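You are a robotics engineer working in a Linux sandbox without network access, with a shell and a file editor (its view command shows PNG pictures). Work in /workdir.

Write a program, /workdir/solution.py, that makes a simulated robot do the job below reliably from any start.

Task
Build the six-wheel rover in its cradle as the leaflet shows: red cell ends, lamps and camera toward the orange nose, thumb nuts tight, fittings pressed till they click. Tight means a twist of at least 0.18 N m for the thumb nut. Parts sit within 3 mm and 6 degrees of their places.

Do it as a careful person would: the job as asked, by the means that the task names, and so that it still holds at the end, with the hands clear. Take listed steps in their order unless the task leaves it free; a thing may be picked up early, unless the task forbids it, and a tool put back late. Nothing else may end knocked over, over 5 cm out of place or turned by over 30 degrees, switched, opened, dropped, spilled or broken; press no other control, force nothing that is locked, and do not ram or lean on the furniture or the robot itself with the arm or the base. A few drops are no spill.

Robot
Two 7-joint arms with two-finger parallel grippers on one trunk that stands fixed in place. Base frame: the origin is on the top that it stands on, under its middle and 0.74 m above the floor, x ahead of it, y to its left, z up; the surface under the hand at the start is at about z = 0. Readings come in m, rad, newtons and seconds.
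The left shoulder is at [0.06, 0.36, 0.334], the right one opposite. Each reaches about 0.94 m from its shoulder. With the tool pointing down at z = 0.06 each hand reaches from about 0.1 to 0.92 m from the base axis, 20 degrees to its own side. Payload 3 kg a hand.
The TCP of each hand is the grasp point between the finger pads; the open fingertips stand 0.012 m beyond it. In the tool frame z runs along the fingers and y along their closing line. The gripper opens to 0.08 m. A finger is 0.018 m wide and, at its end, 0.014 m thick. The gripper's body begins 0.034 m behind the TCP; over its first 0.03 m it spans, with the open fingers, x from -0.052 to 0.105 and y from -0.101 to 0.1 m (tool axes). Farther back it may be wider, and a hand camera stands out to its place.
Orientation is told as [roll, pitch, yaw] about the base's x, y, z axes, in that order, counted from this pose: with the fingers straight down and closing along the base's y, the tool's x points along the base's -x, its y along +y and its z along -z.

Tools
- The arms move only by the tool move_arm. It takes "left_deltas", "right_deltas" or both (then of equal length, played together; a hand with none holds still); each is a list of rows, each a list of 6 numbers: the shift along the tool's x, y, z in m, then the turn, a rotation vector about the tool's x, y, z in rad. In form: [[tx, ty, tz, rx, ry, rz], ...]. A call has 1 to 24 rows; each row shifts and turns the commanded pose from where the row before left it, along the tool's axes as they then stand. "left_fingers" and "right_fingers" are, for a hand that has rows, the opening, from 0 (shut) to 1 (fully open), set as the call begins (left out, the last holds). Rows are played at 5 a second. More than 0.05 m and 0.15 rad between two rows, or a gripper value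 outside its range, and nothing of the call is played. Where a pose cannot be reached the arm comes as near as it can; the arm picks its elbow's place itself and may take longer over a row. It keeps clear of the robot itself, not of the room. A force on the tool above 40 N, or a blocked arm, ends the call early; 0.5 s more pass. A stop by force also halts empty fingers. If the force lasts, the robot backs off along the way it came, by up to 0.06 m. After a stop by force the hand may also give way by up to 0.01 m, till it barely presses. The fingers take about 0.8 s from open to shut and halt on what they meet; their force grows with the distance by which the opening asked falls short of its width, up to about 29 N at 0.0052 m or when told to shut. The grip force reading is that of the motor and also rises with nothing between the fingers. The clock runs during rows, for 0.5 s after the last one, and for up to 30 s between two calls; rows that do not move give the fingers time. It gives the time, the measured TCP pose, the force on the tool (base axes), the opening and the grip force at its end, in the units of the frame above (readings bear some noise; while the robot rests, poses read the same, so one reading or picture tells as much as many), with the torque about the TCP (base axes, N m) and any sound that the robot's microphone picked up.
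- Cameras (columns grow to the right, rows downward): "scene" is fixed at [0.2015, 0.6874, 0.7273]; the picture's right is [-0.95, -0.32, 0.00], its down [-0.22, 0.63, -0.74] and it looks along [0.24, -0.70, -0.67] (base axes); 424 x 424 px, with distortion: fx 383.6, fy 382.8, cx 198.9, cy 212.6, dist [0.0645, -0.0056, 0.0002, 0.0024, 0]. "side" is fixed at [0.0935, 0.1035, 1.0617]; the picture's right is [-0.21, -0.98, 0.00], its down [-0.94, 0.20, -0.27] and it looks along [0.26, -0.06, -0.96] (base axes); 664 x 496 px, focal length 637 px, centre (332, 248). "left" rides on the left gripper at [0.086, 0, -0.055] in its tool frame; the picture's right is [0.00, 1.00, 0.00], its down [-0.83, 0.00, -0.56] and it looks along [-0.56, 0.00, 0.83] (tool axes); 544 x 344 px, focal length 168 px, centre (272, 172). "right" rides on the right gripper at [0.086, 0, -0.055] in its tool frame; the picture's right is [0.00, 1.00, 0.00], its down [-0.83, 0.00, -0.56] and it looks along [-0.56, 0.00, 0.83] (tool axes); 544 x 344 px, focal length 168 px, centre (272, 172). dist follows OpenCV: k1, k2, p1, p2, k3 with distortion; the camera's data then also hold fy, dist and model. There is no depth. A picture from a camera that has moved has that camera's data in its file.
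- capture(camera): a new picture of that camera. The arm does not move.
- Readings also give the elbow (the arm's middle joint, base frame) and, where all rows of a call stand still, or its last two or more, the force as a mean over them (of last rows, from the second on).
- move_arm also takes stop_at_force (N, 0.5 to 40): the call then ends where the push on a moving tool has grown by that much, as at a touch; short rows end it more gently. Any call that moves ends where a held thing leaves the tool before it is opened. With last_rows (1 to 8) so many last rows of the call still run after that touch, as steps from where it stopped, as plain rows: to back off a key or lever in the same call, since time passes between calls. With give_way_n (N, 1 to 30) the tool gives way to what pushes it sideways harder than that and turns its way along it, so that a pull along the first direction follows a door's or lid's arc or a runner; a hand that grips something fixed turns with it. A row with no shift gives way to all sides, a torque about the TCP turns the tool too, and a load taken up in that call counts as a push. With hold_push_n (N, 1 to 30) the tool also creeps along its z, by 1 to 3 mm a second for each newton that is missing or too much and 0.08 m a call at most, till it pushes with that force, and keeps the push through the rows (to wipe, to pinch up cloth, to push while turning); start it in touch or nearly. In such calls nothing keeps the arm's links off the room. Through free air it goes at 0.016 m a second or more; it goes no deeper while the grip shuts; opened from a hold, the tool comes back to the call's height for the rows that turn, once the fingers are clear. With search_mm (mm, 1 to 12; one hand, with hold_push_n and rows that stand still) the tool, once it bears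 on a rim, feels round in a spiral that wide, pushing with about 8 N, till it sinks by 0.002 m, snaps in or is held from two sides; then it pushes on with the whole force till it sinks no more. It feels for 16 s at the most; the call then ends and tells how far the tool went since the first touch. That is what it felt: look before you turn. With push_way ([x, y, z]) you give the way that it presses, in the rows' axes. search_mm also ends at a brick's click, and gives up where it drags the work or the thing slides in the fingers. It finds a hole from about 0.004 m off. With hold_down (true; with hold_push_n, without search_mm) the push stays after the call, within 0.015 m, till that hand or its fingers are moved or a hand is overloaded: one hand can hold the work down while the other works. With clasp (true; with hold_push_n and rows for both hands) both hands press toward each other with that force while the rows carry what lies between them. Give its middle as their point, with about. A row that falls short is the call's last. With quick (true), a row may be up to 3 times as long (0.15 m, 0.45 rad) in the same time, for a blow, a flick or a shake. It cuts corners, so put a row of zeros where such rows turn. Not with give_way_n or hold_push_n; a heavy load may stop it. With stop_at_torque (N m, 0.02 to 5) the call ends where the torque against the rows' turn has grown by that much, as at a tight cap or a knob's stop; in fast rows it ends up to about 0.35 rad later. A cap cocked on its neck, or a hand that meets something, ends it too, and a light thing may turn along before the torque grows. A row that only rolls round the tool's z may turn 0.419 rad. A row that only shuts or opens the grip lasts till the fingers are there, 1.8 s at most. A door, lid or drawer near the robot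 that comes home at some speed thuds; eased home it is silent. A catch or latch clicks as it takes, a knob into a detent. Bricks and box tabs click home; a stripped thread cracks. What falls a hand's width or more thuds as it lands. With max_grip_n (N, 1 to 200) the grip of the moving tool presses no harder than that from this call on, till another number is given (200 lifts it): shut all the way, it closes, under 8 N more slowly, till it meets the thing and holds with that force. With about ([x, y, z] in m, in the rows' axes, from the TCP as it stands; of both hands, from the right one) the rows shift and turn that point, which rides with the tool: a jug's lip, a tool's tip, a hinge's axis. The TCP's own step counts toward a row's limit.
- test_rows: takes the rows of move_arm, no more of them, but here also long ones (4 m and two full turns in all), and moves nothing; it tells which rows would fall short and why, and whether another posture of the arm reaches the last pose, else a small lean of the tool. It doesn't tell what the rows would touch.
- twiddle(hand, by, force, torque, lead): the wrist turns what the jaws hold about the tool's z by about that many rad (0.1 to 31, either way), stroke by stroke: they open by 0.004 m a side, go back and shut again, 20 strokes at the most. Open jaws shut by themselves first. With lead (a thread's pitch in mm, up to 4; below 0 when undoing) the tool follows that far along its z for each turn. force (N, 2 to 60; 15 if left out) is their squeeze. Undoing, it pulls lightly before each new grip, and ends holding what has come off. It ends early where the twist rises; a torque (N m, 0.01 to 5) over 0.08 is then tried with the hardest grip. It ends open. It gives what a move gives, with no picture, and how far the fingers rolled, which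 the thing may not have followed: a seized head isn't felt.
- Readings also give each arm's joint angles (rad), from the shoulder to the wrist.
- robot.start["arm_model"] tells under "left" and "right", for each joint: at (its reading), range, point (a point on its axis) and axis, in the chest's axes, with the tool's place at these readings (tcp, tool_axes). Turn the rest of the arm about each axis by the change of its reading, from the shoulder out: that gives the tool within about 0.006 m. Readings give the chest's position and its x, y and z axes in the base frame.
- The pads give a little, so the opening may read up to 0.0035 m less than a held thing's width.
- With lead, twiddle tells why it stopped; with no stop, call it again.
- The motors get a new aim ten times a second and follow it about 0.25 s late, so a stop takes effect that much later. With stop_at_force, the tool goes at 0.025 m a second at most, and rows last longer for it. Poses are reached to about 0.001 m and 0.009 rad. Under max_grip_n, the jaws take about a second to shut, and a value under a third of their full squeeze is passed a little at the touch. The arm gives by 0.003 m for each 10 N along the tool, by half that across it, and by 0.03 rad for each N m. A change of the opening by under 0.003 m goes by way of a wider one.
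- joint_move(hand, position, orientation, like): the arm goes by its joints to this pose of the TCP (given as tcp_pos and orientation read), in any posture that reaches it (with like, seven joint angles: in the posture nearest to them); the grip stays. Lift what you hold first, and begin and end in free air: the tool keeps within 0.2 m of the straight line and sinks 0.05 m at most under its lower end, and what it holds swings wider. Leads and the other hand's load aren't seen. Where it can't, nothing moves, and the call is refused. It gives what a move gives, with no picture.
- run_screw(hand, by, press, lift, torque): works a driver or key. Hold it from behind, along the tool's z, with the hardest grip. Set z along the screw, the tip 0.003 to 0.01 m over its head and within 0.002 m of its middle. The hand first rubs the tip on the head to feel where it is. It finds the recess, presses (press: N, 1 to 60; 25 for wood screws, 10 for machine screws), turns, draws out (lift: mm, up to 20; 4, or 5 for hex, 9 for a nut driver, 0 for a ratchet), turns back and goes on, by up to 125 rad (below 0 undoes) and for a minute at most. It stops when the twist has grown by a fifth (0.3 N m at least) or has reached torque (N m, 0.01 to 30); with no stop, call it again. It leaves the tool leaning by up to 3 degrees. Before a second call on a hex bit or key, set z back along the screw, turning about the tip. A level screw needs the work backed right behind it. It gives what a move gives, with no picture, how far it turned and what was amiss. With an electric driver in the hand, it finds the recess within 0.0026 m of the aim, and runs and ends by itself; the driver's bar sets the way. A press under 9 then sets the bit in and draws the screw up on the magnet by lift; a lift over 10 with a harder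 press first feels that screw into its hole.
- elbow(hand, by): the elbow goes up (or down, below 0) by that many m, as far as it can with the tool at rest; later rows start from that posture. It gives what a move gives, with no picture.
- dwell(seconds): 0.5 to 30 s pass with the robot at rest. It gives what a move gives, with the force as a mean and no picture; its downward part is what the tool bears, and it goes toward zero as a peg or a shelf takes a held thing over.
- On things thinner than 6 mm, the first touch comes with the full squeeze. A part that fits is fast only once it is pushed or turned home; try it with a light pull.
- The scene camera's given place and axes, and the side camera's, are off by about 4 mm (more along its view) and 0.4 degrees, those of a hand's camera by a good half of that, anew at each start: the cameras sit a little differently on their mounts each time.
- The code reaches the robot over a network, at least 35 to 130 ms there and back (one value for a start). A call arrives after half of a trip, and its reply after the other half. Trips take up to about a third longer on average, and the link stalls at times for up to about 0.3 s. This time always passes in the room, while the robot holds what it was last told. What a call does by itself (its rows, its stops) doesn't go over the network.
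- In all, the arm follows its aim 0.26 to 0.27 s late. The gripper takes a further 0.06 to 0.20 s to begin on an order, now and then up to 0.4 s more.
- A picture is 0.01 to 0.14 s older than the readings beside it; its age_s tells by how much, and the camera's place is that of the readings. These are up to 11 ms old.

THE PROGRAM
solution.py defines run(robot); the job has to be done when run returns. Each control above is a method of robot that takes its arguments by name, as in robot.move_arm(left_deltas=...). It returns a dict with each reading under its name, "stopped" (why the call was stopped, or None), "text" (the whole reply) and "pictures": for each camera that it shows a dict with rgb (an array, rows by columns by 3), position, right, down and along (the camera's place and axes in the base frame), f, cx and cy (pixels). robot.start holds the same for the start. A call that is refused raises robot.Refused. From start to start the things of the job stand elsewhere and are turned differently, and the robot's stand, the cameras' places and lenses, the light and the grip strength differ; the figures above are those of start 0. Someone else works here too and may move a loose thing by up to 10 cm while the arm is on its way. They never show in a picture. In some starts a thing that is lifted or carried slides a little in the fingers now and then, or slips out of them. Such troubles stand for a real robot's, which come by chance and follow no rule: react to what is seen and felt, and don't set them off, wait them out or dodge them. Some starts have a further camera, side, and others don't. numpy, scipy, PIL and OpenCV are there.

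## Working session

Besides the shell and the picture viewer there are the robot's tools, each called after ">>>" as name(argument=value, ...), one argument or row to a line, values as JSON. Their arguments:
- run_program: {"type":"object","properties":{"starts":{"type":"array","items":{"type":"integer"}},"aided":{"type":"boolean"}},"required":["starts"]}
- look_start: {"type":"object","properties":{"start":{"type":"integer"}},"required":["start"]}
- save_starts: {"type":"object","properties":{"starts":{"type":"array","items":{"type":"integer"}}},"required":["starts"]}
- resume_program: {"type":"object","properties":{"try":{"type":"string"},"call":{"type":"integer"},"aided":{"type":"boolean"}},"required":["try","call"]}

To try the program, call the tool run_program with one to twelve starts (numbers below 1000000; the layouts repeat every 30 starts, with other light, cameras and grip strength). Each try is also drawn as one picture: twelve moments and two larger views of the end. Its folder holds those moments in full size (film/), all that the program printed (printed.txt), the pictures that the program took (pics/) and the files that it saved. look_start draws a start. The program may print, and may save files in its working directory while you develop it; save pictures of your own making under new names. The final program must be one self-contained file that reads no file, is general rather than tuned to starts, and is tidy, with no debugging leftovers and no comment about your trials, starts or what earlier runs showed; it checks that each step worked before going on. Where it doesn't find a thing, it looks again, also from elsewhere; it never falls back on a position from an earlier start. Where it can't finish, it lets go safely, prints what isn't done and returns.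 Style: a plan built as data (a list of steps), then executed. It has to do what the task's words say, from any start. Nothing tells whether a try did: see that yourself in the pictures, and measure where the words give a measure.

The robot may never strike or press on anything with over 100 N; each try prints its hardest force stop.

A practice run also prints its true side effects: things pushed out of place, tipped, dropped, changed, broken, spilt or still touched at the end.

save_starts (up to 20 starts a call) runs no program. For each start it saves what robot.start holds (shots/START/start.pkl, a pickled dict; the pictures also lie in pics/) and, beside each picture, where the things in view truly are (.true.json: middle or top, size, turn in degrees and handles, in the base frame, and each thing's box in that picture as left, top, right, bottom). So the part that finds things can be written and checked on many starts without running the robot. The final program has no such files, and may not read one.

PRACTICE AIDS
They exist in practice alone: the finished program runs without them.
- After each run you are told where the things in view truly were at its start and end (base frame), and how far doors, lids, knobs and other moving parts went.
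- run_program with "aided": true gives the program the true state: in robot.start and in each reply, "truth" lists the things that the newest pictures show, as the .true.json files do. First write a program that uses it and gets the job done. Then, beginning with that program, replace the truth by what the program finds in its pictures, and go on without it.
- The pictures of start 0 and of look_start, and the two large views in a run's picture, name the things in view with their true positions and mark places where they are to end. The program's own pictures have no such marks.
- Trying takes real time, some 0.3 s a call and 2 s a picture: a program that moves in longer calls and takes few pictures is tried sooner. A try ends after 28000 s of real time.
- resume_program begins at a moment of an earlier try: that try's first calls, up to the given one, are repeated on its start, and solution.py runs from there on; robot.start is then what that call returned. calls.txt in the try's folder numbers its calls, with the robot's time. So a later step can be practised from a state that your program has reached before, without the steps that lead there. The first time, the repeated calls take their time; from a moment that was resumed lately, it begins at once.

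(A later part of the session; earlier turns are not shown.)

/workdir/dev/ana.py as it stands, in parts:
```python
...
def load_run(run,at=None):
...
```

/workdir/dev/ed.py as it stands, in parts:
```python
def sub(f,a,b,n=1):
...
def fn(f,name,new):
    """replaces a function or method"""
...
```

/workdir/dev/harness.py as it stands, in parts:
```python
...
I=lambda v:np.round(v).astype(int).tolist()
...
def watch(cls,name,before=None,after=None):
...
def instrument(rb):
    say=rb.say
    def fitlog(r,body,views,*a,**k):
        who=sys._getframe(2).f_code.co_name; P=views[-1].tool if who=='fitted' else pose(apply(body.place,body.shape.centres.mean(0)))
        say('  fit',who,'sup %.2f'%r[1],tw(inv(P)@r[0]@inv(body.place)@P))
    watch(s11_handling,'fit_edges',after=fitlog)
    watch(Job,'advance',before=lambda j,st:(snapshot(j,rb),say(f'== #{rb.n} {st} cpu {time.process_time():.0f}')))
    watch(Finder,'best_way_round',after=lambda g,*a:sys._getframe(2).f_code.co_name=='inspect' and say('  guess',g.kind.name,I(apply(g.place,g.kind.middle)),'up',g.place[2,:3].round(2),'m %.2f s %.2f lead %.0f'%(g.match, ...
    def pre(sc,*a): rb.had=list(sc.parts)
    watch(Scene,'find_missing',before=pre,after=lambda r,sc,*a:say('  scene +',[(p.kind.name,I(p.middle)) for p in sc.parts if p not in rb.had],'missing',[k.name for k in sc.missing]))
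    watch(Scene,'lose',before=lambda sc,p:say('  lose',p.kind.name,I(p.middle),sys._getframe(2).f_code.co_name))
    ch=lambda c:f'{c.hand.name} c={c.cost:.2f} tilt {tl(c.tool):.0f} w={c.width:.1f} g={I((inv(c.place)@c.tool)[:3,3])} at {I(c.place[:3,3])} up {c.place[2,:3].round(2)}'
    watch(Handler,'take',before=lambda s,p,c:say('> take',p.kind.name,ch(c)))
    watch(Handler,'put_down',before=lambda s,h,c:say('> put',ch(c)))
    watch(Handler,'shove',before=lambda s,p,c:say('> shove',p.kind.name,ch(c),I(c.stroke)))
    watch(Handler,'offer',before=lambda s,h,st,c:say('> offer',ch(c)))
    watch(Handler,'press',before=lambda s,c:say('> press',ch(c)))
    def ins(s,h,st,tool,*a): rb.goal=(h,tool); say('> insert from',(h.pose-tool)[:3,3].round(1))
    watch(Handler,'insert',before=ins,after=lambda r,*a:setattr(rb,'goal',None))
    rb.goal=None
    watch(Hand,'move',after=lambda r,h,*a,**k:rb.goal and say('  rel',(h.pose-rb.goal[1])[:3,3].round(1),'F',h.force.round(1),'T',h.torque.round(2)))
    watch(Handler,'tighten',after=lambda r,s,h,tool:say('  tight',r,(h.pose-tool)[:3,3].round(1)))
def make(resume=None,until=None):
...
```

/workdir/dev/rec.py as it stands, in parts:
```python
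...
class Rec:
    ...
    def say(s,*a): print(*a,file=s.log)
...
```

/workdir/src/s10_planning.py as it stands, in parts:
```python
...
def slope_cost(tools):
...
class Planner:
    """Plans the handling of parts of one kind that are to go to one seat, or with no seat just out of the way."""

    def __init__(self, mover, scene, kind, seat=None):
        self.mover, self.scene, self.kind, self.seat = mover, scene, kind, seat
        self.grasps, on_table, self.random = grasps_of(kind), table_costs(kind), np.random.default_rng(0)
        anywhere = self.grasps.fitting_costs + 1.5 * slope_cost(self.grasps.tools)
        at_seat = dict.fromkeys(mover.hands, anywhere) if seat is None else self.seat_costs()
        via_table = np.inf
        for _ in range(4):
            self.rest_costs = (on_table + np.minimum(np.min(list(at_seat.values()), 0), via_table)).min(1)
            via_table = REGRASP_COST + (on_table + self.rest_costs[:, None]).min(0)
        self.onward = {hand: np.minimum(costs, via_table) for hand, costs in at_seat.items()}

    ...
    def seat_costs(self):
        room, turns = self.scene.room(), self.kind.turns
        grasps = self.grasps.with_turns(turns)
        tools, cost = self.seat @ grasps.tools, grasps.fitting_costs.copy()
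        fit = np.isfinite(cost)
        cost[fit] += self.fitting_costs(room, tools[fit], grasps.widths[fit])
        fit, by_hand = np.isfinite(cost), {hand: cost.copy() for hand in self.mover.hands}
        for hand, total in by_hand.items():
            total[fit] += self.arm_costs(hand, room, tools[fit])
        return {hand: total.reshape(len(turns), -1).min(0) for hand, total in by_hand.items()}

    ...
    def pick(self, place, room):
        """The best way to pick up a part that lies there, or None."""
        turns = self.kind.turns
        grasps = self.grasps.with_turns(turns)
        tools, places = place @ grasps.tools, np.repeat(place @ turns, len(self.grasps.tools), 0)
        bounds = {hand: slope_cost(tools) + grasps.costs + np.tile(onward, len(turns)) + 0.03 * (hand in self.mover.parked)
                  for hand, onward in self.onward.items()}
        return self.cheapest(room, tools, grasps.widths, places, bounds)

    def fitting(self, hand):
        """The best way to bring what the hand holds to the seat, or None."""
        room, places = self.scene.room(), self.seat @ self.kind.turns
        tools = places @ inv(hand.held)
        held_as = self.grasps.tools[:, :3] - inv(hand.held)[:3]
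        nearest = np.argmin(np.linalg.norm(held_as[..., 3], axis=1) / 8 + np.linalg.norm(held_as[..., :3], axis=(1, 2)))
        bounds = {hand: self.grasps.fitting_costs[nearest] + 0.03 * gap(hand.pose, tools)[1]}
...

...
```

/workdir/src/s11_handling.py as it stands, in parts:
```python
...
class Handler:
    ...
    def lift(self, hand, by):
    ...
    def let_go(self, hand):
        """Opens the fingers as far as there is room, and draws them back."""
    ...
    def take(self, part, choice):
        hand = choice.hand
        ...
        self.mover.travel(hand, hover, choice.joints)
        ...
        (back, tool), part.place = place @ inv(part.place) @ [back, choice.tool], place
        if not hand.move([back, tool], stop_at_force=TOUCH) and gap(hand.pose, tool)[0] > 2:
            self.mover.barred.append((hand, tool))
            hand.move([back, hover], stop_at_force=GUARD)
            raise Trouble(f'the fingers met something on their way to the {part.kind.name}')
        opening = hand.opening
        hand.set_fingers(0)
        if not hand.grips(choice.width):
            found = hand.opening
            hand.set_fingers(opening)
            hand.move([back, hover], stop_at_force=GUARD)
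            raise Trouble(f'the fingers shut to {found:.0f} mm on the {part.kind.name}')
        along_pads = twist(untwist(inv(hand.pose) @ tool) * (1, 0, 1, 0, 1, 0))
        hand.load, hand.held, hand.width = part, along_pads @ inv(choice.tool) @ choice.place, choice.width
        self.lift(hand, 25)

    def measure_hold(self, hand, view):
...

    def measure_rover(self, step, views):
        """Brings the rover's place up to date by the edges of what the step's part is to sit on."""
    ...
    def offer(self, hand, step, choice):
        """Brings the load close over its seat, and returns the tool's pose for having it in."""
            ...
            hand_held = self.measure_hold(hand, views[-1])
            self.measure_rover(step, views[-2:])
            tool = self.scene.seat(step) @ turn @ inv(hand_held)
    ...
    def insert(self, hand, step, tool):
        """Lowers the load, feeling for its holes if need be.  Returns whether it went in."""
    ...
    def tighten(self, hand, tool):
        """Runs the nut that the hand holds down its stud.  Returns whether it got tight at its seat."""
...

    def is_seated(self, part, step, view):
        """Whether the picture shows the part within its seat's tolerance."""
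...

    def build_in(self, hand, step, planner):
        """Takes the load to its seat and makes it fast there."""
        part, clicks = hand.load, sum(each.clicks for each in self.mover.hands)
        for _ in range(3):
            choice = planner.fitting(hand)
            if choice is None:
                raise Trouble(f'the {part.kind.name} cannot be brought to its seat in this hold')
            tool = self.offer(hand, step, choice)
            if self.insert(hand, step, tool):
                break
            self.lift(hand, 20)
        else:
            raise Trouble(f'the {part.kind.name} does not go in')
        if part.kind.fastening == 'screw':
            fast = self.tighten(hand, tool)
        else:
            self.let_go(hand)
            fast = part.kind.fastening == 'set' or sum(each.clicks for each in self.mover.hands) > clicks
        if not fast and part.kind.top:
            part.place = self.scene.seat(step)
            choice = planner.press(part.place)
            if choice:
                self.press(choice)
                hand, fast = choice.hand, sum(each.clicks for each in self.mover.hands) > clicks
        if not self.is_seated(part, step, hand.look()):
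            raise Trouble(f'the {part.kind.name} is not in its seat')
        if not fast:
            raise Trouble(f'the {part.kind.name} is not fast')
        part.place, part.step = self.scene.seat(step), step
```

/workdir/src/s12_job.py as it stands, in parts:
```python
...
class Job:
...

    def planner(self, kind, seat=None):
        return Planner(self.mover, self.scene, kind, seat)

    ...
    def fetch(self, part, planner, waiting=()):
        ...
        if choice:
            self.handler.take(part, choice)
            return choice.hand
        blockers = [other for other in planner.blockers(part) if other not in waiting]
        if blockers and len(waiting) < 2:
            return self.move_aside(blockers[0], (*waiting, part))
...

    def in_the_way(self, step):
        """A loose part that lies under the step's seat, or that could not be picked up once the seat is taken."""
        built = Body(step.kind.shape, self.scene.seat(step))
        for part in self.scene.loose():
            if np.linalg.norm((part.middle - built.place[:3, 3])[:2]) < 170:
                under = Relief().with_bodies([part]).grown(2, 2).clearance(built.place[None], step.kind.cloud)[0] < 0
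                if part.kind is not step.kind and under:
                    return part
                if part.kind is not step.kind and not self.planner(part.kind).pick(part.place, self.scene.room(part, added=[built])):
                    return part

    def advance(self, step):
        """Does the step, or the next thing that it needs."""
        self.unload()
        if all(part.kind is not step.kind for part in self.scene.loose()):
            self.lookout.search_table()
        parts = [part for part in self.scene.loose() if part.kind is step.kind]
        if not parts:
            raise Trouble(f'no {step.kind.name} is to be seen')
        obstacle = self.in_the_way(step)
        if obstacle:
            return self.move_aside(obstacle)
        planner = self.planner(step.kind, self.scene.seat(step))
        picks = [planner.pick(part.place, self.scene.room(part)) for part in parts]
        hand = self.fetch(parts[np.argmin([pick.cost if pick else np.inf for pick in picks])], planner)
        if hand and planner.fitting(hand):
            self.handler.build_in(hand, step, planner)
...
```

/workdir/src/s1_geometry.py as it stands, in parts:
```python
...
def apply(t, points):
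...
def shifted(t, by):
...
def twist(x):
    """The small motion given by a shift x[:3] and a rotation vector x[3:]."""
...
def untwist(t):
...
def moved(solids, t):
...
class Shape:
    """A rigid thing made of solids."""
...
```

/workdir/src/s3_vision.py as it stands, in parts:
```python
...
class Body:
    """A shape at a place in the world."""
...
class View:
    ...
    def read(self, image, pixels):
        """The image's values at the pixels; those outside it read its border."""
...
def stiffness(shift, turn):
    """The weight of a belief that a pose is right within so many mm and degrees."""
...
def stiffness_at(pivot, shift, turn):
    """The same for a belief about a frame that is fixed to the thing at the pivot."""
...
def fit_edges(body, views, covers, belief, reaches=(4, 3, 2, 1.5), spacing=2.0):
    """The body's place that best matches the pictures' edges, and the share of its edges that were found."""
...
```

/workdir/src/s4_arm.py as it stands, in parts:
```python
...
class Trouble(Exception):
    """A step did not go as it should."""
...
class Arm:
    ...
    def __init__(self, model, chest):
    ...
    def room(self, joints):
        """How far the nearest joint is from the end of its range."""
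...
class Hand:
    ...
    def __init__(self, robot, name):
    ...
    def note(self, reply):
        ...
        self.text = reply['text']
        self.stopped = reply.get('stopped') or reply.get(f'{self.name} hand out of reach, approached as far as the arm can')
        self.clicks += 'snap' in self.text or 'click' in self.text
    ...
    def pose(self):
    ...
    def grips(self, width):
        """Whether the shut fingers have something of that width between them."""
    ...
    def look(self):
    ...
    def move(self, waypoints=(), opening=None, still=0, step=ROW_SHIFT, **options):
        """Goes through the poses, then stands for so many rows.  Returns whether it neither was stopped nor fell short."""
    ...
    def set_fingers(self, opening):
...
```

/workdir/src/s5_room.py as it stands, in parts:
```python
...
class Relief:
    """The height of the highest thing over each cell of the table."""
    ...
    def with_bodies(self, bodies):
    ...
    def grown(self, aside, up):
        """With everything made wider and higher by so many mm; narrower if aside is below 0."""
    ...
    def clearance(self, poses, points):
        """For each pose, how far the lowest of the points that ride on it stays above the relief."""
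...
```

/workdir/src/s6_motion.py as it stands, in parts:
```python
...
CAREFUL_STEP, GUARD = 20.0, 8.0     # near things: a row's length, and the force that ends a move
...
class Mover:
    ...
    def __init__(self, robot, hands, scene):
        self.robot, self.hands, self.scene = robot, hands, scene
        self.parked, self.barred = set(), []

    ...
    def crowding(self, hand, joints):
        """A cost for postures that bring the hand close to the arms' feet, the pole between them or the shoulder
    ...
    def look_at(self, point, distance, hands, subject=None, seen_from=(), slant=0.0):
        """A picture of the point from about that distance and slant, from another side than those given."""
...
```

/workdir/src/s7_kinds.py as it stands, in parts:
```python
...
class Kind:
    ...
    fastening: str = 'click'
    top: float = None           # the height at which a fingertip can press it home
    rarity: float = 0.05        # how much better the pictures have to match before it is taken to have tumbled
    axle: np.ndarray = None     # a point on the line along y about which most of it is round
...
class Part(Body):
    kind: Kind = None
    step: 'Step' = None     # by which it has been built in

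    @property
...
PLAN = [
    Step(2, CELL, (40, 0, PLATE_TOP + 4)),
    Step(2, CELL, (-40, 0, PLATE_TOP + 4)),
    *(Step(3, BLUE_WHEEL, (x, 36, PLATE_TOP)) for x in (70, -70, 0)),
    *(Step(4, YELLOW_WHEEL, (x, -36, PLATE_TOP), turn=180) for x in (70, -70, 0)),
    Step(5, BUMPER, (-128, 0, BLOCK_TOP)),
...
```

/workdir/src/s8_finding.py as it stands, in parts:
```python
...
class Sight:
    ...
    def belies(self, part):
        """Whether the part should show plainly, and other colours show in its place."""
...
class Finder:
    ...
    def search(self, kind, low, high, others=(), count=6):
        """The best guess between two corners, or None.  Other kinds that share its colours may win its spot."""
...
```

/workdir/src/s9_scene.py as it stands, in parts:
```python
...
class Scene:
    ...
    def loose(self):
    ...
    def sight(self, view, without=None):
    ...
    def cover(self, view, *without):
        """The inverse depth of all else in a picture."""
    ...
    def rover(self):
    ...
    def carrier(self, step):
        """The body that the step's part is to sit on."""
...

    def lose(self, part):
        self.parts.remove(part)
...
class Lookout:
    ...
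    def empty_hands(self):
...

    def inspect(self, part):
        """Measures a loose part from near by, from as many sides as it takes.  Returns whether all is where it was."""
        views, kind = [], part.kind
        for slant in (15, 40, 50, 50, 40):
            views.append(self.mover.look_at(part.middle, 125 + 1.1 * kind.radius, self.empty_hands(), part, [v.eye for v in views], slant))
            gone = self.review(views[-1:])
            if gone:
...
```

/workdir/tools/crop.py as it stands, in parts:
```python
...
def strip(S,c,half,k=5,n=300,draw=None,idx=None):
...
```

```bash
cd /workdir/dev; cat > e2.py <<'E'
from ed import *
import re
sub('s4',"""reply.get('stopped') or reply.get(f'{self.name} hand out of reach, approached as far as the arm can')""",
"""reply.get('stopped') or next((line for line in self.text.splitlines() if 'out of reach' in line), None)""")
sub('s6',"self.parked, self.barred = set(), []","self.parked = set()\n        self.barred, self.misses = [], []   # poses that a hand did not get to, and those at which it got no hold")
# kinds: no fingertip press
f='/workdir/src/s7_kinds.py'; s=open(f).read()
s=re.sub(r", top=[\d.]+","",s); s=s.replace("    top: float = None           # the height at which a fingertip can press it home\n","")
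s=s.replace("    step: 'Step' = None     # by which it has been built in\n","    fast: bool = False      # it has clicked, been tightened or been set down in its seat\n    step: 'Step' = None     # by which it has been built in\n")
open(f,'w').write(s)
fn('s10','press','')
sub('s10','''    def __init__(self, mover, scene, kind, seat=None):
        self.mover, self.scene, self.kind, self.seat = mover, scene, kind, seat
''','''    def __init__(self, mover, scene, kind, step=None):
        self.mover, self.scene, self.kind, self.step = mover, scene, kind, step
''')
sub('s10','that are to go to one seat, or with no seat just out of the way','for a step, or with no step just to get them out of the way')
sub('s10','if seat is None else','if step is None else')
sub('s10','room, turns = self.scene.room(), self.kind.turns','room, turns = self.scene.room(*self.scene.on_seat(self.step)), self.kind.turns')
sub('s10','tools, cost = self.seat @ grasps.tools','tools, cost = self.scene.seat(self.step) @ grasps.tools')
sub('s10','self.scene.room(), self.seat @ self.kind.turns','self.scene.room(), self.scene.seat(self.step) @ self.kind.turns')
sub('s10','''        bounds = {hand: slope_cost(tools) + grasps.costs + np.tile(onward, len(turns)) + 0.03 * (hand in self.mover.parked)
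                  for hand, onward in self.onward.items()}
''','''        costs = slope_cost(tools) + grasps.costs
        for miss in self.mover.misses:
            apart, across = tools[:, :3, 3] - miss[:3, 3], np.cross(tools[:, :3, 1], miss[:3, 1])
            costs += 0.5 * np.exp(-((apart / 25) ** 2 + (across / 0.35) ** 2).sum(1))
        bounds = {hand: costs + np.tile(onward, len(turns)) + 0.03 * (hand in self.mover.parked) for hand, onward in self.onward.items()}
''')
sub('s9','''    def lose(self''','''    def on_seat(self, step):
        """The loose parts that take up room of the step's seat."""
        seat = self.seat(step)
        return [part for part in self.loose() if np.linalg.norm((part.middle - seat[:3, 3])[:2]) < part.kind.radius + step.kind.radius + 20
                and Relief().with_bodies([part]).grown(2, 2).clearance(seat[None], step.kind.cloud)[0] < 0]

    def measure_rover(self, step, views):
        """Brings the rover's place up to date by the edges of what the step's part is to sit on."""
        bodies = [self.carrier(step)] + [part for part in self.rover()[1:] if part.step.on is step.on]
        shape = Shape([solid for body in bodies for solid in moved(body.shape.solids, body.place)])
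        belief = stiffness_at(self.seat(step), (1, 1, 0.15), (0.05, 0.05, 0.5))
        change, support = fit_edges(Body(shape, pose()), views, [self.cover(v, *bodies) for v in views], belief, (5, 3, 2, 1.5), 3)
        if support > 0.25:
            for body in self.rover():
                body.place = twist(untwist(change) * (1, 1, 0, 0, 0, 1)) @ body.place

    def height_in_seat(self, part, step, views, heights=(0,)):
        """How far the pictures show the part over the step's seat; infinite if it is not in line with that."""
        kind, seat, covers = part.kind, self.seat(step), [self.cover(view, part) for view in views]
        place, support = max((fit_edges(Body(kind.shape, shifted(seat, height * Z)), views, covers, stiffness(1, 2), (5, 4, 3, 2, 1.5))
                              for height in heights), key=lambda fit: fit[1])
        height = (apply(place, kind.middle) - apply(seat, kind.middle))[2]
        shift, turn = kind.apart(shifted(seat, height * Z), place)
        belied = any(self.sight(view, part).belies(Part(kind.shape, place, kind)) for view in views)
        return height if support > 0.3 and shift < 2.2 and turn < 5 * DEG and not belied else np.inf

    def lose(self''')
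sub('s9','''    def inspect(self, part):''','''    def close_look(self, part, earlier):
        """One more picture of the part from near by, from another side than the earlier ones."""
        slant = 40 if earlier else 15
        return self.mover.look_at(part.middle, 125 + 1.1 * part.kind.radius, self.empty_hands(), part, [v.eye for v in earlier], slant)

    def inspect(self, part):''')
sub('s9','''        for slant in (15, 40, 50, 50, 40):
            views.append(self.mover.look_at(part.middle, 125 + 1.1 * kind.radius, self.empty_hands(), part, [v.eye for v in views], slant))
''','''        for _ in range(5):
            views.append(self.close_look(part, views))
''')
for n in ('measure_rover','press','is_seated'): fn('s11',n,'')
sub('s11','self.measure_rover(step','self.scene.measure_rover(step')
sub('s11','''        if not hand.move([back, tool], stop_at_force=TOUCH) and gap(hand.pose, tool)[0] > 2:
            self.mover.barred.append((hand, tool))
            hand.move([back, hover], stop_at_force=GUARD)
            raise Trouble(f'the fingers met something on their way to the {part.kind.name}')
        opening = hand.opening
        hand.set_fingers(0)
        if not hand.grips(choice.width):
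            found = hand.opening
            hand.set_fingers(opening)
            hand.move([back, hover], stop_at_force=GUARD)
            raise Trouble(f'the fingers shut to {found:.0f} mm on the {part.kind.name}')
''','''        opening = hand.opening
        arrived = hand.move([back, tool], stop_at_force=TOUCH) or gap(hand.pose, tool)[0] < 2
        if arrived:
            hand.set_fingers(0)
        if not arrived or not hand.grips(choice.width):
            trouble = f'shut to {hand.opening:.0f} mm on' if arrived else 'did not get down to'
            self.mover.misses.append(tool)
            hand.set_fingers(opening)
            hand.move([back, hover], stop_at_force=GUARD)
            raise Trouble(f'the fingers {trouble} the {part.kind.name}')
''')
sub('s11','''choice.place, choice.width
        self.lift(hand, 25)
''','''choice.place, choice.width
''')
fn('s11','build_in','''
    def build_in(self, hand, step, planner):
        """Takes the load to its seat and makes it fast there."""
        for _ in range(3):
            choice = planner.fitting(hand)
            if choice is None:
                raise Trouble(f'the {step.kind.name} cannot be brought to its seat in this hold')
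            if self.make_fast(hand, step, self.offer(hand, step, choice)):
                return
        raise Trouble(f'the {step.kind.name} does not go in')

    def make_fast(self, hand, step, tool, again=False):
        """Pushes or screws the load home and lets go of it, or else lifts it off.  Returns whether it went in.

        What is pushed home again may have clicked the first time."""
        part, clicks = hand.load, hand.clicks
        if not self.insert(hand, step, tool):
            self.lift(hand, 20)
            return False
        if part.kind.fastening == 'screw':
            part.fast = self.tighten(hand, tool)
        else:
            self.let_go(hand)
            part.fast = part.kind.fastening == 'set' or hand.clicks > clicks or again
        if part.fast and self.scene.height_in_seat(part, step, [hand.look()]) < SUNK:
            part.place, part.step = self.scene.seat(step), step
        return True
''')
sub('s12','''    def planner(self, kind, seat=None):
        return Planner(self.mover, self.scene, kind, seat)''','''    def planner(self, kind, step=None):
        return Planner(self.mover, self.scene, kind, step)''')
sub('s12','''            self.handler.take(part, choice)
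''','''            self.handler.take(part, choice)
            part.fast = False
            self.handler.lift(choice.hand, 25)
''')
fn('s12','in_the_way','''
    def in_the_way(self, step):
        """A loose part of another kind that lies on the step's seat, or could not be picked up once that is taken."""
        built, on_seat = Body(step.kind.shape, self.scene.seat(step)), self.scene.on_seat(step)
        for part in self.scene.loose():
            if part.kind is not step.kind and np.linalg.norm((part.middle - built.place[:3, 3])[:2]) < 170:
                if part in on_seat or not self.planner(part.kind).pick(part.place, self.scene.room(part, added=[built])):
                    return part

    def secure(self, part, step, planner):
        """Finishes the step with a part that already stands in line with the seat.  Returns whether it does."""
        views = [self.lookout.close_look(part, [])]
        views.append(self.lookout.close_look(part, views))
        self.scene.measure_rover(step, views)
        height, seat = self.scene.height_in_seat(part, step, views, (0, 4, 8)), self.scene.seat(step)
        if height < SUNK and part.fast:
            part.place, part.step = seat, step
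        elif np.isfinite(height):
            part.place = shifted(seat, height * Z)
            choice = planner.pick(part.place, self.scene.room(part))
            if choice is None:
                raise Trouble(f'the {part.kind.name} cannot be got at in its seat')
            self.handler.take(part, choice)
            self.handler.make_fast(choice.hand, step, shifted(choice.hand.pose, -height * Z), again=True)
        return np.isfinite(height)
''')
sub('s12','''        planner = self.planner(step.kind, self.scene.seat(step))
''','''        planner, on_seat = self.planner(step.kind, step), self.scene.on_seat(step)
        if on_seat and self.secure(on_seat[0], step, planner):
            return
        parts = on_seat or parts
''')
f='/workdir/dev/harness.py'; s=open(f).read()
s=s.replace("    watch(Handler,'press',before=lambda s,c:say('> press',ch(c)))\n","""    watch(s9_scene,'fit_edges',after=fitlog)
    watch(Scene,'height_in_seat',after=lambda r,*a,**k:say('  height %.1f'%r))
    def trk(r,h,ps): rb.plan=ps[-1]
    watch(Hand,'track',after=trk); rb.plan=None
    def chk(r,m,h,*a,**k):
        if rb.plan is not None and np.abs(h.joints-rb.plan).max()>0.25: say('  posture',h.joints.round(2),'planned',rb.plan.round(2))
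        rb.plan=None
    watch(Mover,'glide',after=chk)
""")
s=s.replace("who=sys._getframe(2).f_code.co_name;","who=sys._getframe(2).f_code.co_name.replace('<genexpr>','seat');")
open(f,'w').write(s)
E
python e2.py; cd ..; cat > solution.py <<'E'
import sys; sys.path.insert(0,'/workdir/dev')
from harness import make
run=make()
E
cat > dev/build.py <<'E'
"""build.py [out]: the self-contained program"""
import glob,re,sys
fs=sorted(glob.glob('/workdir/src/s*.py'),key=lambda f:int(re.search(r'/s(\d+)_',f).group(1)))
head=open('/workdir/src/head.txt').read()
body='\n\n\n'.join('\n'.join(l for l in open(f).read().split('\n') if '# SECTION' not in l).strip('\n') for f in fs)
open(sys.argv[1] if len(sys.argv)>1 else '/workdir/solution.py','w').write(head+body+'\n')
E
cat > src/head.txt <<'E'
"""Builds the six-wheel rover in its cradle.

The leaflet's steps are the list PLAN.  The hands' cameras find the cradle and the parts by matching models of them
to the pictures.  For each step a part is measured from near by, picked up in a hold that also suits its seat, and
pushed or screwed home; the click or the twist, and a picture, tell whether that worked.
"""
E
python dev/build.py /tmp/sol.py; python -m pyflakes /tmp/sol.py 2>&1 | head; python -c "
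import sys; sys.path.insert(0,'/tmp'); import sol; print('ok')"
```

```text
python3.13: No module named pyflakes
ok
```

>>> run_program(
  starts=[14,11,3,5],
)

```text
start 14: the program ran to its end; ended at 473 s after 272 calls; force stops 0; side effects: rv drive is still touched; picture: runs/027_start14/film.png
truly, at the start (base frame, m): rover deck middle [0.495, 0.1, 0.036], turned -90.0 degrees; sample canister middle [0.427, -0.318, 0.017], turned 102.0 degrees; green cell middle [0.365, 0.419, 0.019], turned -52.0 degrees; green cell middle [0.38, 0.312, 0.019], turned -63.0 degrees; yellow wheel unit middle [0.273, 0.318, 0.039], turned -121.0 degrees; yellow wheel unit middle [0.243, 0.191, 0.039], turned 47.0 degrees; yellow wheel unit middle [0.282, 0.423, 0.036], turned -55.0 degrees; blue wheel unit middle [0.258, -0.102, 0.039], turned 2.0 degrees; blue wheel unit middle [0.179, 0.026, 0.026], turned -155.0 degrees; blue wheel unit middle [0.233, -0.182, 0.039], turned -36.0 degrees; headlamp bar middle [0.572, -0.27, 0.014], turned 107.0 degrees; rear bumper middle [0.416, 0.157, 0.018], turned -1.0 degrees; thumb nut middle [0.461, 0.424, 0.017], turned 58.0 degrees; thumb nut middle [0.424, 0.315, 0.017], turned 123.0 degrees; camera mast middle [0.5, -0.08, 0.055], turned -90.0 degrees; rover camera middle [0.566, -0.182, 0.011], turned 21.0 degrees
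truly, at the end (base frame, m): rover deck middle [0.495, 0.1, 0.036], turned -90.0 degrees; sample canister middle [0.427, -0.318, 0.017], turned 102.0 degrees; green cell middle [0.35, 0.14, 0.049], turned -90.0 degrees; green cell middle [0.349, 0.06, 0.05], turned -90.0 degrees; yellow wheel unit middle [0.302, 0.169, 0.048], turned -89.0 degrees; yellow wheel unit middle [0.302, 0.03, 0.048], turned -90.0 degrees; yellow wheel unit middle [0.193, -0.649, 0.375], turned 43.0 degrees; blue wheel unit middle [0.397, 0.17, 0.048], turned -90.0 degrees; blue wheel unit middle [0.397, 0.1, 0.048], turned -90.0 degrees; blue wheel unit middle [0.397, 0.03, 0.048], turned -90.0 degrees; headlamp bar middle [0.572, -0.27, 0.014], turned 107.0 degrees; rear bumper middle [0.59, 0.411, 0.008], turned -29.0 degrees; thumb nut middle [0.461, 0.424, 0.017], turned 58.0 degrees; thumb nut middle [0.424, 0.315, 0.017], turned 123.0 degrees; camera mast middle [0.5, -0.08, 0.055], turned -90.0 degrees; rover camera middle [0.566, -0.182, 0.011], turned 21.0 degrees
done 7 troubles 22 t=473 cpu 78 mem 283 Going on without that: the right hand did not arrive (right hand out of reach, approached as far as

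start 11: the program ran to its end; ended at 649 s after 338 calls; force stops 0; side effects: none; picture: runs/027_start11/film.png
truly, at the start (base frame, m): rover deck middle [0.482, 0.014, 0.036], turned -85.0 degrees; sample canister middle [0.364, -0.159, 0.027], turned -131.0 degrees; green cell middle [0.509, 0.178, 0.019], turned 23.0 degrees; green cell middle [0.588, 0.371, 0.009], turned 144.0 degrees; yellow wheel unit middle [0.313, 0.253, 0.039], turned -90.0 degrees; yellow wheel unit middle [0.258, 0.376, 0.039], turned -103.0 degrees; yellow wheel unit middle [0.233, 0.276, 0.039], turned 49.0 degrees; blue wheel unit middle [0.259, -0.296, 0.039], turned 148.0 degrees; blue wheel unit middle [0.259, -0.142, 0.039], turned -150.0 degrees; blue wheel unit middle [0.425, -0.3, 0.039], turned 107.0 degrees; headlamp bar middle [0.252, -0.004, 0.019], turned -115.0 degrees; rear bumper middle [0.418, 0.214, 0.018], turned -3.0 degrees; thumb nut middle [0.464, 0.372, 0.017], turned -13.0 degrees; thumb nut middle [0.351, 0.399, 0.017], turned -7.0 degrees; camera mast middle [0.5, -0.13, 0.055], turned -90.0 degrees; rover camera middle [0.445, -0.204, 0.021], turned -157.0 degrees
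truly, at the end (base frame, m): rover deck middle [0.482, 0.014, 0.036], turned -85.0 degrees; sample canister middle [0.364, -0.159, 0.027], turned -131.0 degrees; green cell middle [0.35, 0.09, 0.049], turned -90.0 degrees; green cell middle [0.35, 0.01, 0.049], turned -90.0 degrees; yellow wheel unit middle [0.303, -0.02, 0.048], turned -90.0 degrees; yellow wheel unit middle [0.258, 0.376, 0.039], turned -103.0 degrees; yellow wheel unit middle [0.302, 0.12, 0.048], turned -90.0 degrees; blue wheel unit middle [0.397, 0.05, 0.048], turned -90.0 degrees; blue wheel unit middle [0.398, -0.02, 0.048], turned -90.0 degrees; blue wheel unit middle [0.397, 0.12, 0.048], turned -90.0 degrees; headlamp bar middle [0.193, -0.005, 0.009], turned -150.0 degrees; rear bumper middle [0.418, 0.214, 0.018], turned -3.0 degrees; thumb nut middle [0.464, 0.372, 0.017], turned -13.0 degrees; thumb nut middle [0.351, 0.399, 0.017], turned -7.0 degrees; camera mast middle [0.5, -0.13, 0.055], turned -90.0 degrees; rover camera middle [0.445, -0.204, 0.021], turned -157.0 degrees
done 7 troubles 67 t=649 cpu 66 mem 284 Going on without that: the right hand did not arrive (right hand out of reach, approached as far as

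start 3: the program ran to its end; ended at 547 s after 326 calls; force stops 0; side effects: none; picture: runs/027_start3/film.png
truly, at the start (base frame, m): rover deck middle [0.495, -0.05, 0.036], turned -90.0 degrees; sample canister middle [0.259, -0.139, 0.027], turned -148.0 degrees; green cell middle [0.216, 0.052, 0.017], turned 13.0 degrees; green cell middle [0.468, 0.108, 0.019], turned 48.0 degrees; yellow wheel unit middle [0.377, 0.158, 0.039], turned 13.0 degrees; yellow wheel unit middle [0.518, 0.305, 0.039], turned 17.0 degrees; yellow wheel unit middle [0.604, 0.227, 0.023], turned -90.0 degrees; blue wheel unit middle [0.402, -0.34, 0.039], turned -176.0 degrees; blue wheel unit middle [0.229, -0.072, 0.039], turned -23.0 degrees; blue wheel unit middle [0.362, -0.451, 0.027], turned -178.0 degrees; headlamp bar middle [0.491, -0.457, 0.009], turned -112.0 degrees; rear bumper middle [0.247, 0.185, 0.018], turned 102.0 degrees; thumb nut middle [0.248, 0.272, 0.017], turned 68.0 degrees; thumb nut middle [0.362, 0.313, 0.017], turned 65.0 degrees; camera mast middle [0.5, -0.23, 0.055], turned -90.0 degrees; rover camera middle [0.233, -0.291, 0.021], turned 45.0 degrees
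truly, at the end (base frame, m): rover deck middle [0.495, -0.05, 0.036], turned -90.0 degrees; sample canister middle [0.259, -0.139, 0.027], turned -148.0 degrees; green cell middle [0.35, -0.09, 0.049], turned -90.0 degrees; green cell middle [0.35, -0.01, 0.05], turned -90.0 degrees; yellow wheel unit middle [0.303, 0.021, 0.048], turned -90.0 degrees; yellow wheel unit middle [0.302, -0.119, 0.048], turned -91.0 degrees; yellow wheel unit middle [0.604, 0.227, 0.023], turned -90.0 degrees; blue wheel unit middle [0.398, 0.021, 0.048], turned -89.0 degrees; blue wheel unit middle [0.397, -0.12, 0.048], turned -90.0 degrees; blue wheel unit middle [0.397, -0.05, 0.048], turned -90.0 degrees; headlamp bar middle [0.491, -0.457, 0.009], turned -112.0 degrees; rear bumper middle [0.247, 0.185, 0.018], turned 102.0 degrees; thumb nut middle [0.248, 0.272, 0.017], turned 68.0 degrees; thumb nut middle [0.362, 0.313, 0.017], turned 65.0 degrees; camera mast middle [0.5, -0.23, 0.055], turned -90.0 degrees; rover camera middle [0.233, -0.291, 0.021], turned 45.0 degrees
done 7 troubles 21 t=547 cpu 73 mem 283 Giving up: step 4, yellow wheel at x = 0 mm does not succeed.

start 5: the program ran to its end; ended at 1269 s after 556 calls; force stops 0; side effects: none; picture: runs/027_start5/film.png
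truly, at the start (base frame, m): rover deck middle [0.495, -0.05, 0.036], turned -90.0 degrees; sample canister middle [0.23, -0.089, 0.027], turned -48.0 degrees; green cell middle [0.376, 0.27, 0.019], turned -10.0 degrees; green cell middle [0.205, 0.216, 0.009], turned -77.0 degrees; yellow wheel unit middle [0.204, 0.039, 0.03], turned -115.0 degrees; yellow wheel unit middle [0.239, 0.299, 0.039], turned -10.0 degrees; yellow wheel unit middle [0.488, 0.301, 0.039], turned -106.0 degrees; blue wheel unit middle [0.255, -0.421, 0.039], turned -84.0 degrees; blue wheel unit middle [0.226, -0.253, 0.029], turned 94.0 degrees; blue wheel unit middle [0.392, -0.305, 0.039], turned 171.0 degrees; headlamp bar middle [0.513, -0.326, 0.019], turned -71.0 degrees; rear bumper middle [0.544, 0.204, 0.018], turned -21.0 degrees; thumb nut middle [0.582, 0.27, 0.007], turned -146.0 degrees; thumb nut middle [0.58, 0.324, 0.007], turned 55.0 degrees; camera mast middle [0.5, -0.23, 0.055], turned -90.0 degrees; rover camera middle [0.582, -0.348, 0.011], turned 98.0 degrees
truly, at the end (base frame, m): rover deck middle [0.35, -0.049, 0.079], turned -90.0 degrees; sample canister middle [0.323, -0.109, 0.083], turned -44.0 degrees; green cell middle [0.35, -0.009, 0.049], turned -89.0 degrees; green cell middle [0.35, -0.089, 0.049], turned -90.0 degrees; yellow wheel unit middle [0.302, -0.049, 0.048], turned -90.0 degrees; yellow wheel unit middle [0.302, 0.02, 0.048], turned -89.0 degrees; yellow wheel unit middle [0.302, -0.119, 0.048], turned -91.0 degrees; blue wheel unit middle [0.397, -0.049, 0.048], turned -89.0 degrees; blue wheel unit middle [0.397, 0.021, 0.048], turned -90.0 degrees; blue wheel unit middle [0.397, -0.119, 0.048], turned -90.0 degrees; headlamp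 bar middle [0.35, -0.177, 0.057], turned -90.0 degrees; rear bumper middle [0.349, 0.079, 0.056], turned -90.0 degrees; thumb nut middle [0.35, -0.145, 0.074], turned -159.0 degrees; thumb nut middle [0.349, 0.047, 0.074], turned 96.0 degrees; camera mast middle [0.378, -0.111, 0.112], turned -90.0 degrees; rover camera middle [0.378, -0.111, 0.16], turned -89.0 degrees
done 19 troubles 11 t=1269 cpu 92 mem 281
```

```bash
cd /workdir; python dev/build.py /workdir/fallback.py; python dev/sm.py 027 | sed 's/hand out of reach, approached as far as the arm can/OOR/' | cut -c1-150; grep -c posture runs/027*/log.txt
```

```text
027_start11
  #233  yellow wheel 0 : the right hand did not arrive (right OOR: row 9 (row 9: the arm 
  #234  the right hand did not arrive (right OOR: row 2 (row 2: the arm would meet the ot
  #246  yellow wheel 0 : the right hand did not arrive (right OOR: row 24 (row 24: the ar
  #247  the right hand did not arrive (right OOR: row 1 (row 1: the arm would meet the ot
  #258  yellow wheel 0 : the right hand did not arrive (right OOR: row 6 (row 6: the arm 
  #259  the right hand did not arrive (right OOR: row 1 (row 1: the arm would meet the ot
  #270  yellow wheel 0 : the right hand did not arrive (right OOR: row 21 (row 21: the ar
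  #282  yellow wheel 0 : the right hand did not arrive (right OOR: row 6 (row 6: the arm 
  #295  yellow wheel 0 : the right hand did not arrive (right OOR: row 22 (row 22: the ar
  #296  the right hand did not arrive (right OOR: row 1 (row 1: the arm would meet the ot
  #297  the right hand did not arrive (right OOR: row 1 (row 1: the arm would meet the ot
  ...
  #337  yellow wheel 0 : no camera gets to look there.
  #337 Giving up: step 4, yellow wheel 0  does not succeed.
  #338  the right hand did not arrive (right OOR: row 1 (row 1: the arm would meet the ot
  #338 END done 7 troubles 67 t=649 cpu 66 mem 284 Going on without that: the right hand did not arrive (right hand o
027_start14
  #234  yellow wheel 0 : the right hand did not arrive (right OOR: row 7 (row 7: the arm 
  #250  yellow wheel 0 : the right hand did not arrive (right OOR: row 1 (row 1: the arm 
  #251  yellow wheel 0 : the right hand did not arrive (right OOR: row 1 (row 1: the arm 
  #252  yellow wheel 0 : the right hand did not arrive (right OOR: row 1 (row 1: the arm 
  #253  yellow wheel 0 : the right hand did not arrive (right OOR: row 1 (row 1: the arm 
  #254  yellow wheel 0 : the right hand did not arrive (right OOR: row 1 (row 1: the arm 
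  #255  yellow wheel 0 : the right hand did not arrive (right OOR: row 1 (row 1: the arm 
  #256  yellow wheel 0 : the right hand did not arrive (right OOR: row 1 (row 1: the arm 
  #257  yellow wheel 0 : the right hand did not arrive (right OOR: row 1 (row 1: the arm 
  #258  yellow wheel 0 : the right hand did not arrive (right OOR: row 5 (row 5: the arm 
  #259  yellow wheel 0 : the right hand did not arrive (right OOR: row 1 (row 1: the arm 
  ...
  #268  yellow wheel 0 : the right hand did not arrive (right OOR: row 1 (row 1: the arm 
  #268 Giving up: step 4, yellow wheel 0  does not succeed.
  #269  the right hand did not arrive (right OOR: row 1 (row 1: the arm would meet the ot
  #272 END done 7 troubles 22 t=473 cpu 78 mem 283 Going on without that: the right hand did not arrive (right hand o
027_start3
  #224  yellow wheel 0 : there is no free way for the left hand.
  #229  yellow wheel 0 : there is no free way for the left hand.
  #234  yellow wheel 0 : there is no free way for the left hand.
  #239  yellow wheel 0 : there is no free way for the left hand.
  #244  yellow wheel 0 : there is no free way for the left hand.
  #249  yellow wheel 0 : there is no free way for the left hand.
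  #254  yellow wheel 0 : there is no free way for the left hand.
  #259  yellow wheel 0 : there is no free way for the left hand.
  #264  yellow wheel 0 : there is no free way for the left hand.
  #270  yellow wheel 0 : there is no free way for the left hand.
  #276  yellow wheel 0 : there is no free way for the left hand.
  ...
  #319  yellow wheel 0 : there is no free way for the left hand.
  #325  yellow wheel 0 : there is no free way for the left hand.
  #325 Giving up: step 4, yellow wheel 0  does not succeed.
  #326 END done 7 troubles 21 t=547 cpu 73 mem 283 Giving up: step 4, yellow wheel at x = 0 mm does not succeed.
027_start5
  #66  cell 40 : the right hand did not arrive (right OOR: row 1 (row 1: the arm would m
  #67  cell 40 : the right hand did not arrive (right OOR: row 1 (row 1: the arm would m
  #68  cell 40 : the right hand did not arrive (right OOR: row 1 (row 1: the arm would m
  #69  cell 40 : the right hand did not arrive (right OOR: row 1 (row 1: the arm would m
  #70  cell 40 : the right hand did not arrive (right OOR: row 1 (row 1: the arm would m
  #71  cell 40 : the right hand did not arrive (right OOR: row 1 (row 1: the arm would m
  #72  cell 40 : the right hand did not arrive (right OOR: row 19 (row 19: the arm would
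  #73  cell 40 : the right hand did not arrive (right OOR: row 1 (row 1: the arm would m
  #74  cell 40 : the right hand did not arrive (right OOR: row 8 (row 8: the arm would m
  #75  cell 40 : the right hand did not arrive (right OOR: row 13 (row 13: the arm would
  #111 > shove cell right c=0.63 tilt 20 w=0.0 g=[-5, 56, 17] at [-286, 28, 10] up [0.   0.09 1.  ] [36, 0, 0]
  #124  cell -40 : things have been moved.
  #556 END done 19 troubles 11 t=1269 cpu 92 mem 281
runs/027_start11/log.txt:64
runs/027_start14/log.txt:36
runs/027_start3/log.txt:54
runs/027_start5/log.txt:82
```

```bash
cd /workdir; for s in 14 3 11; do echo S$s; grep -n "posture\|out of reach" runs/027_start$s/log.txt | grep -v '!!' | head -7 | sed 's/hand out of reach, approached as far as the arm can/OOR/; s/F \[[^]]*\]//; s/(1 is at the shoulder)//' | cut -c1-220; done
```

```text
S14
4:  posture [ 0.05 -1.22 -0.82  2.54 -0.76  1.65  0.62] planned [-1.13 -0.72  0.    2.6  -0.    1.26 -0.13]
6:  posture [0.24 0.02 0.38 2.11 0.28 1.44 0.53] planned [0.62 0.01 0.   2.11 0.28 1.44 0.52]
10:  posture [0.18 0.27 0.3  2.28 0.26 1.29 0.33] planned [0.46 0.25 0.02 2.29 0.33 1.31 0.28]
13:  posture [ 0.32 -0.02  0.48  2.68 -0.1   0.57 -0.57] planned [ 0.78 -0.02  0.    2.68 -0.12  0.57 -0.56]
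16:  posture [ 0.3   0.02  0.46  2.69 -0.22  0.37  0.97] planned [ 0.77  0.02 -0.    2.69 -0.2   0.37  0.96]
19:  posture [ 0.3  -0.12  0.44  2.84  0.38  0.37  1.83] planned [ 0.63 -0.11  0.08  2.85  0.27  0.36  1.9 ]
33:  posture [-0.62 -0.8  -0.42  2.6  -0.3   1.31  0.16] planned [-1.13 -0.73  0.    2.61 -0.    1.26 -0.13]
S3
4:  posture [-0.6  -0.81 -0.43  2.58 -0.32  1.33  0.17] planned [-1.13 -0.73 -0.    2.61  0.    1.26 -0.13]
7:  posture [0.32 0.02 0.3  2.11 0.28 1.43 0.53] planned [0.62 0.01 0.   2.11 0.28 1.44 0.52]
12:  posture [0.4  0.49 0.34 1.95 0.33 1.32 0.56] planned [0.67 0.47 0.05 1.95 0.45 1.36 0.46]
16:  posture [ 0.53  0.3   0.47  2.26 -0.28  0.72 -0.26] planned [ 1.01  0.27 -0.01  2.26 -0.07  0.71 -0.41]
21:  posture [ 1.47  0.18 -0.51  2.48  0.38  0.46  2.08] planned [ 1.73  0.22 -0.75  2.47  0.49  0.48  1.99]
24:  posture [ 1.41 -0.22 -0.52  2.72  0.26  0.88  0.71] planned [ 0.93 -0.18 -0.02  2.7   0.39  0.91  0.62]
27:  posture [ 1.32  0.04 -0.55  2.61 -0.19  1.27 -0.16] planned [ 0.77  0.02 -0.    2.62 -0.21  1.27 -0.14]
S11
4:  posture [-0.52 -0.83 -0.5   2.59 -0.37  1.34  0.22] planned [-1.13 -0.73 -0.    2.6   0.    1.26 -0.13]
6:  posture [0.28 0.02 0.34 2.1  0.28 1.45 0.52] planned [0.62 0.01 0.   2.11 0.28 1.44 0.52]
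10:  posture [0.26 0.32 0.3  2.21 0.32 1.28 0.41] planned [0.53 0.31 0.03 2.2  0.39 1.31 0.35]
13:  posture [ 0.39  0.09  0.47  2.54 -0.17  0.61 -0.44] planned [ 0.87  0.08 -0.    2.54 -0.1   0.61 -0.48]
16:  posture [ 0.52  0.12  0.32  2.55 -0.28  0.43  1.11] planned [ 0.87  0.11 -0.01  2.55 -0.19  0.42  1.05]
21:  posture [ 0.78 -0.27  0.27  2.77  0.07  1.05 -0.08] planned [ 1.04 -0.27  0.    2.77 -0.01  1.04 -0.01]
33:  posture [-0.58 -0.8  -0.45  2.59 -0.32  1.31  0.18] planned [-1.13 -0.73  0.    2.6  -0.    1.26 -0.13]
```

```bash
cd /workdir/dev; cat > t36.py <<'E'
from ana import *
for run,ks in (('027_start5',(65,66,72,74,75,76)),('027_start14',(234,250,258)),('027_start11',(233,246,258,270,297))):
    job,view,pics,C=load_run(run,ks[0]); L,R=job.hands
    for k in ks:
        r=C[k][2]
        if 'left_elbow' not in r: continue
        print(run[4:],k,'L',np.round(r['left_joint angles'],1),I(1000*np.array(r['left_elbow'])),'R',np.round(r['right_joint angles'],1),I(1000*np.array(r['right_elbow'])),I(1000*np.array(r['right_tcp_pos'])),re.findall(r'would meet ([\w\' ]+)',r['text']),'crowd %.2f'%job.mover.crowding(R,np.array([r['right_joint angles']]))[0])
E
python t36.py
```

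```text
start5 65 L [-1.  -0.7 -0.1  2.6 -0.1  1.3 -0.1] [-30, 239, 625] R [ 0.6  0.7  0.8  2.  -0.8  0.7 -1.5] [230, -182, 552] [200, 215, 100] [] crowd 0.88
start5 66 L [-1.  -0.7 -0.1  2.6 -0.1  1.3 -0.1] [-30, 239, 625] R [ 0.6  0.6  0.8  2.  -0.8  0.7 -1.5] [227, -182, 551] [201, 214, 100] ['the other arm'] crowd 0.82
start5 72 L [-1.  -0.7 -0.1  2.6 -0.1  1.3 -0.1] [-30, 239, 625] R [ 1.5 -0.4 -0.9  3.  -1.1  0.5 -0.9] [119, -424, 648] [259, -154, 117] ["the robot's body"] crowd 0.00
start5 74 L [-1.  -0.7 -0.1  2.6 -0.1  1.3 -0.1] [-30, 239, 625] R [ 2.2 -1.  -1.2  3.  -1.   1.  -1.2] [262, -519, 540] [106, -98, 165] ["the robot's body"] crowd 0.36
start5 75 L [-1.  -0.7 -0.1  2.6 -0.1  1.3 -0.1] [-30, 239, 625] R [ 2.4 -1.1 -1.3  2.9 -1.2  1.2 -2.5] [313, -481, 499] [139, -68, 163] ["the robot's body"] crowd 2.77
start5 76 L [-1.  -0.7 -0.1  2.6 -0.1  1.3 -0.1] [-30, 239, 625] R [ 2.1  0.4 -0.6  2.3  0.3  0.6 -1.3] [10, -170, 599] [125, 158, 100] [] crowd 0.21
start14 234 L [-0.5 -0.8 -0.5  2.6 -0.3  1.3  0.2] [-111, 302, 602] R [ 0.5  1.   1.1  1.5 -0.6  0.9 -0.5] [278, -160, 469] [217, 358, 212] ['the other arm'] crowd 1.99
start14 250 L [-0.5 -0.8 -0.5  2.6 -0.3  1.3  0.2] [-111, 302, 602] R [ 0.8  1.3  1.   1.  -0.8  1.1 -1.9] [240, -91, 373] [241, 415, 113] ['the other arm'] crowd 0.29
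start14 258 L [-0.5 -0.8 -0.5  2.6 -0.3  1.3  0.2] [-111, 302, 602] R [ 0.5  1.4  1.6  1.3 -1.   1.3 -1.2] [284, -130, 389] [165, 388, 270] ['the other arm'] crowd 11.34
start11 233 L [-1.  -0.7 -0.1  2.6 -0.1  1.3 -0. ] [-31, 239, 626] R [ 0.6  1.2  1.2  1.2 -1.   1.3  0.1] [273, -119, 412] [277, 375, 185] ['the other arm'] crowd 0.19
start11 246 L [-1.5 -0.8  0.3  2.6  0.2  1.3 -0.3] [70, 200, 619] R [ 0.6  1.5  1.4  1.1 -1.3  1.5 -2.6] [273, -115, 355] [292, 352, 120] ['the other arm'] crowd 0.00
start11 258 L [-2.2 -1.1  0.8  2.6  0.7  1.5 -0.8] [248, 183, 534] R [ 0.6  1.4  1.3  1.1 -1.2  1.4  0.4] [267, -109, 366] [291, 356, 106] ['the other arm'] crowd 0.00
start11 270 L [-1.9 -0.9  0.6  2.6  0.5  1.4 -0.6] [177, 180, 579] R [ 0.7  1.5  1.4  1.  -1.3  1.5 -2.7] [261, -100, 351] [284, 373, 112] ['the other arm'] crowd 0.02
start11 297 L [-2.2 -1.1  0.8  2.6  0.7  1.5 -0.8] [247, 189, 539] R [ 0.6  1.5  1.4  1.1 -1.3  1.5 -2.6] [268, -108, 352] [294, 363, 113] ['the other arm'] crowd 0.00
```

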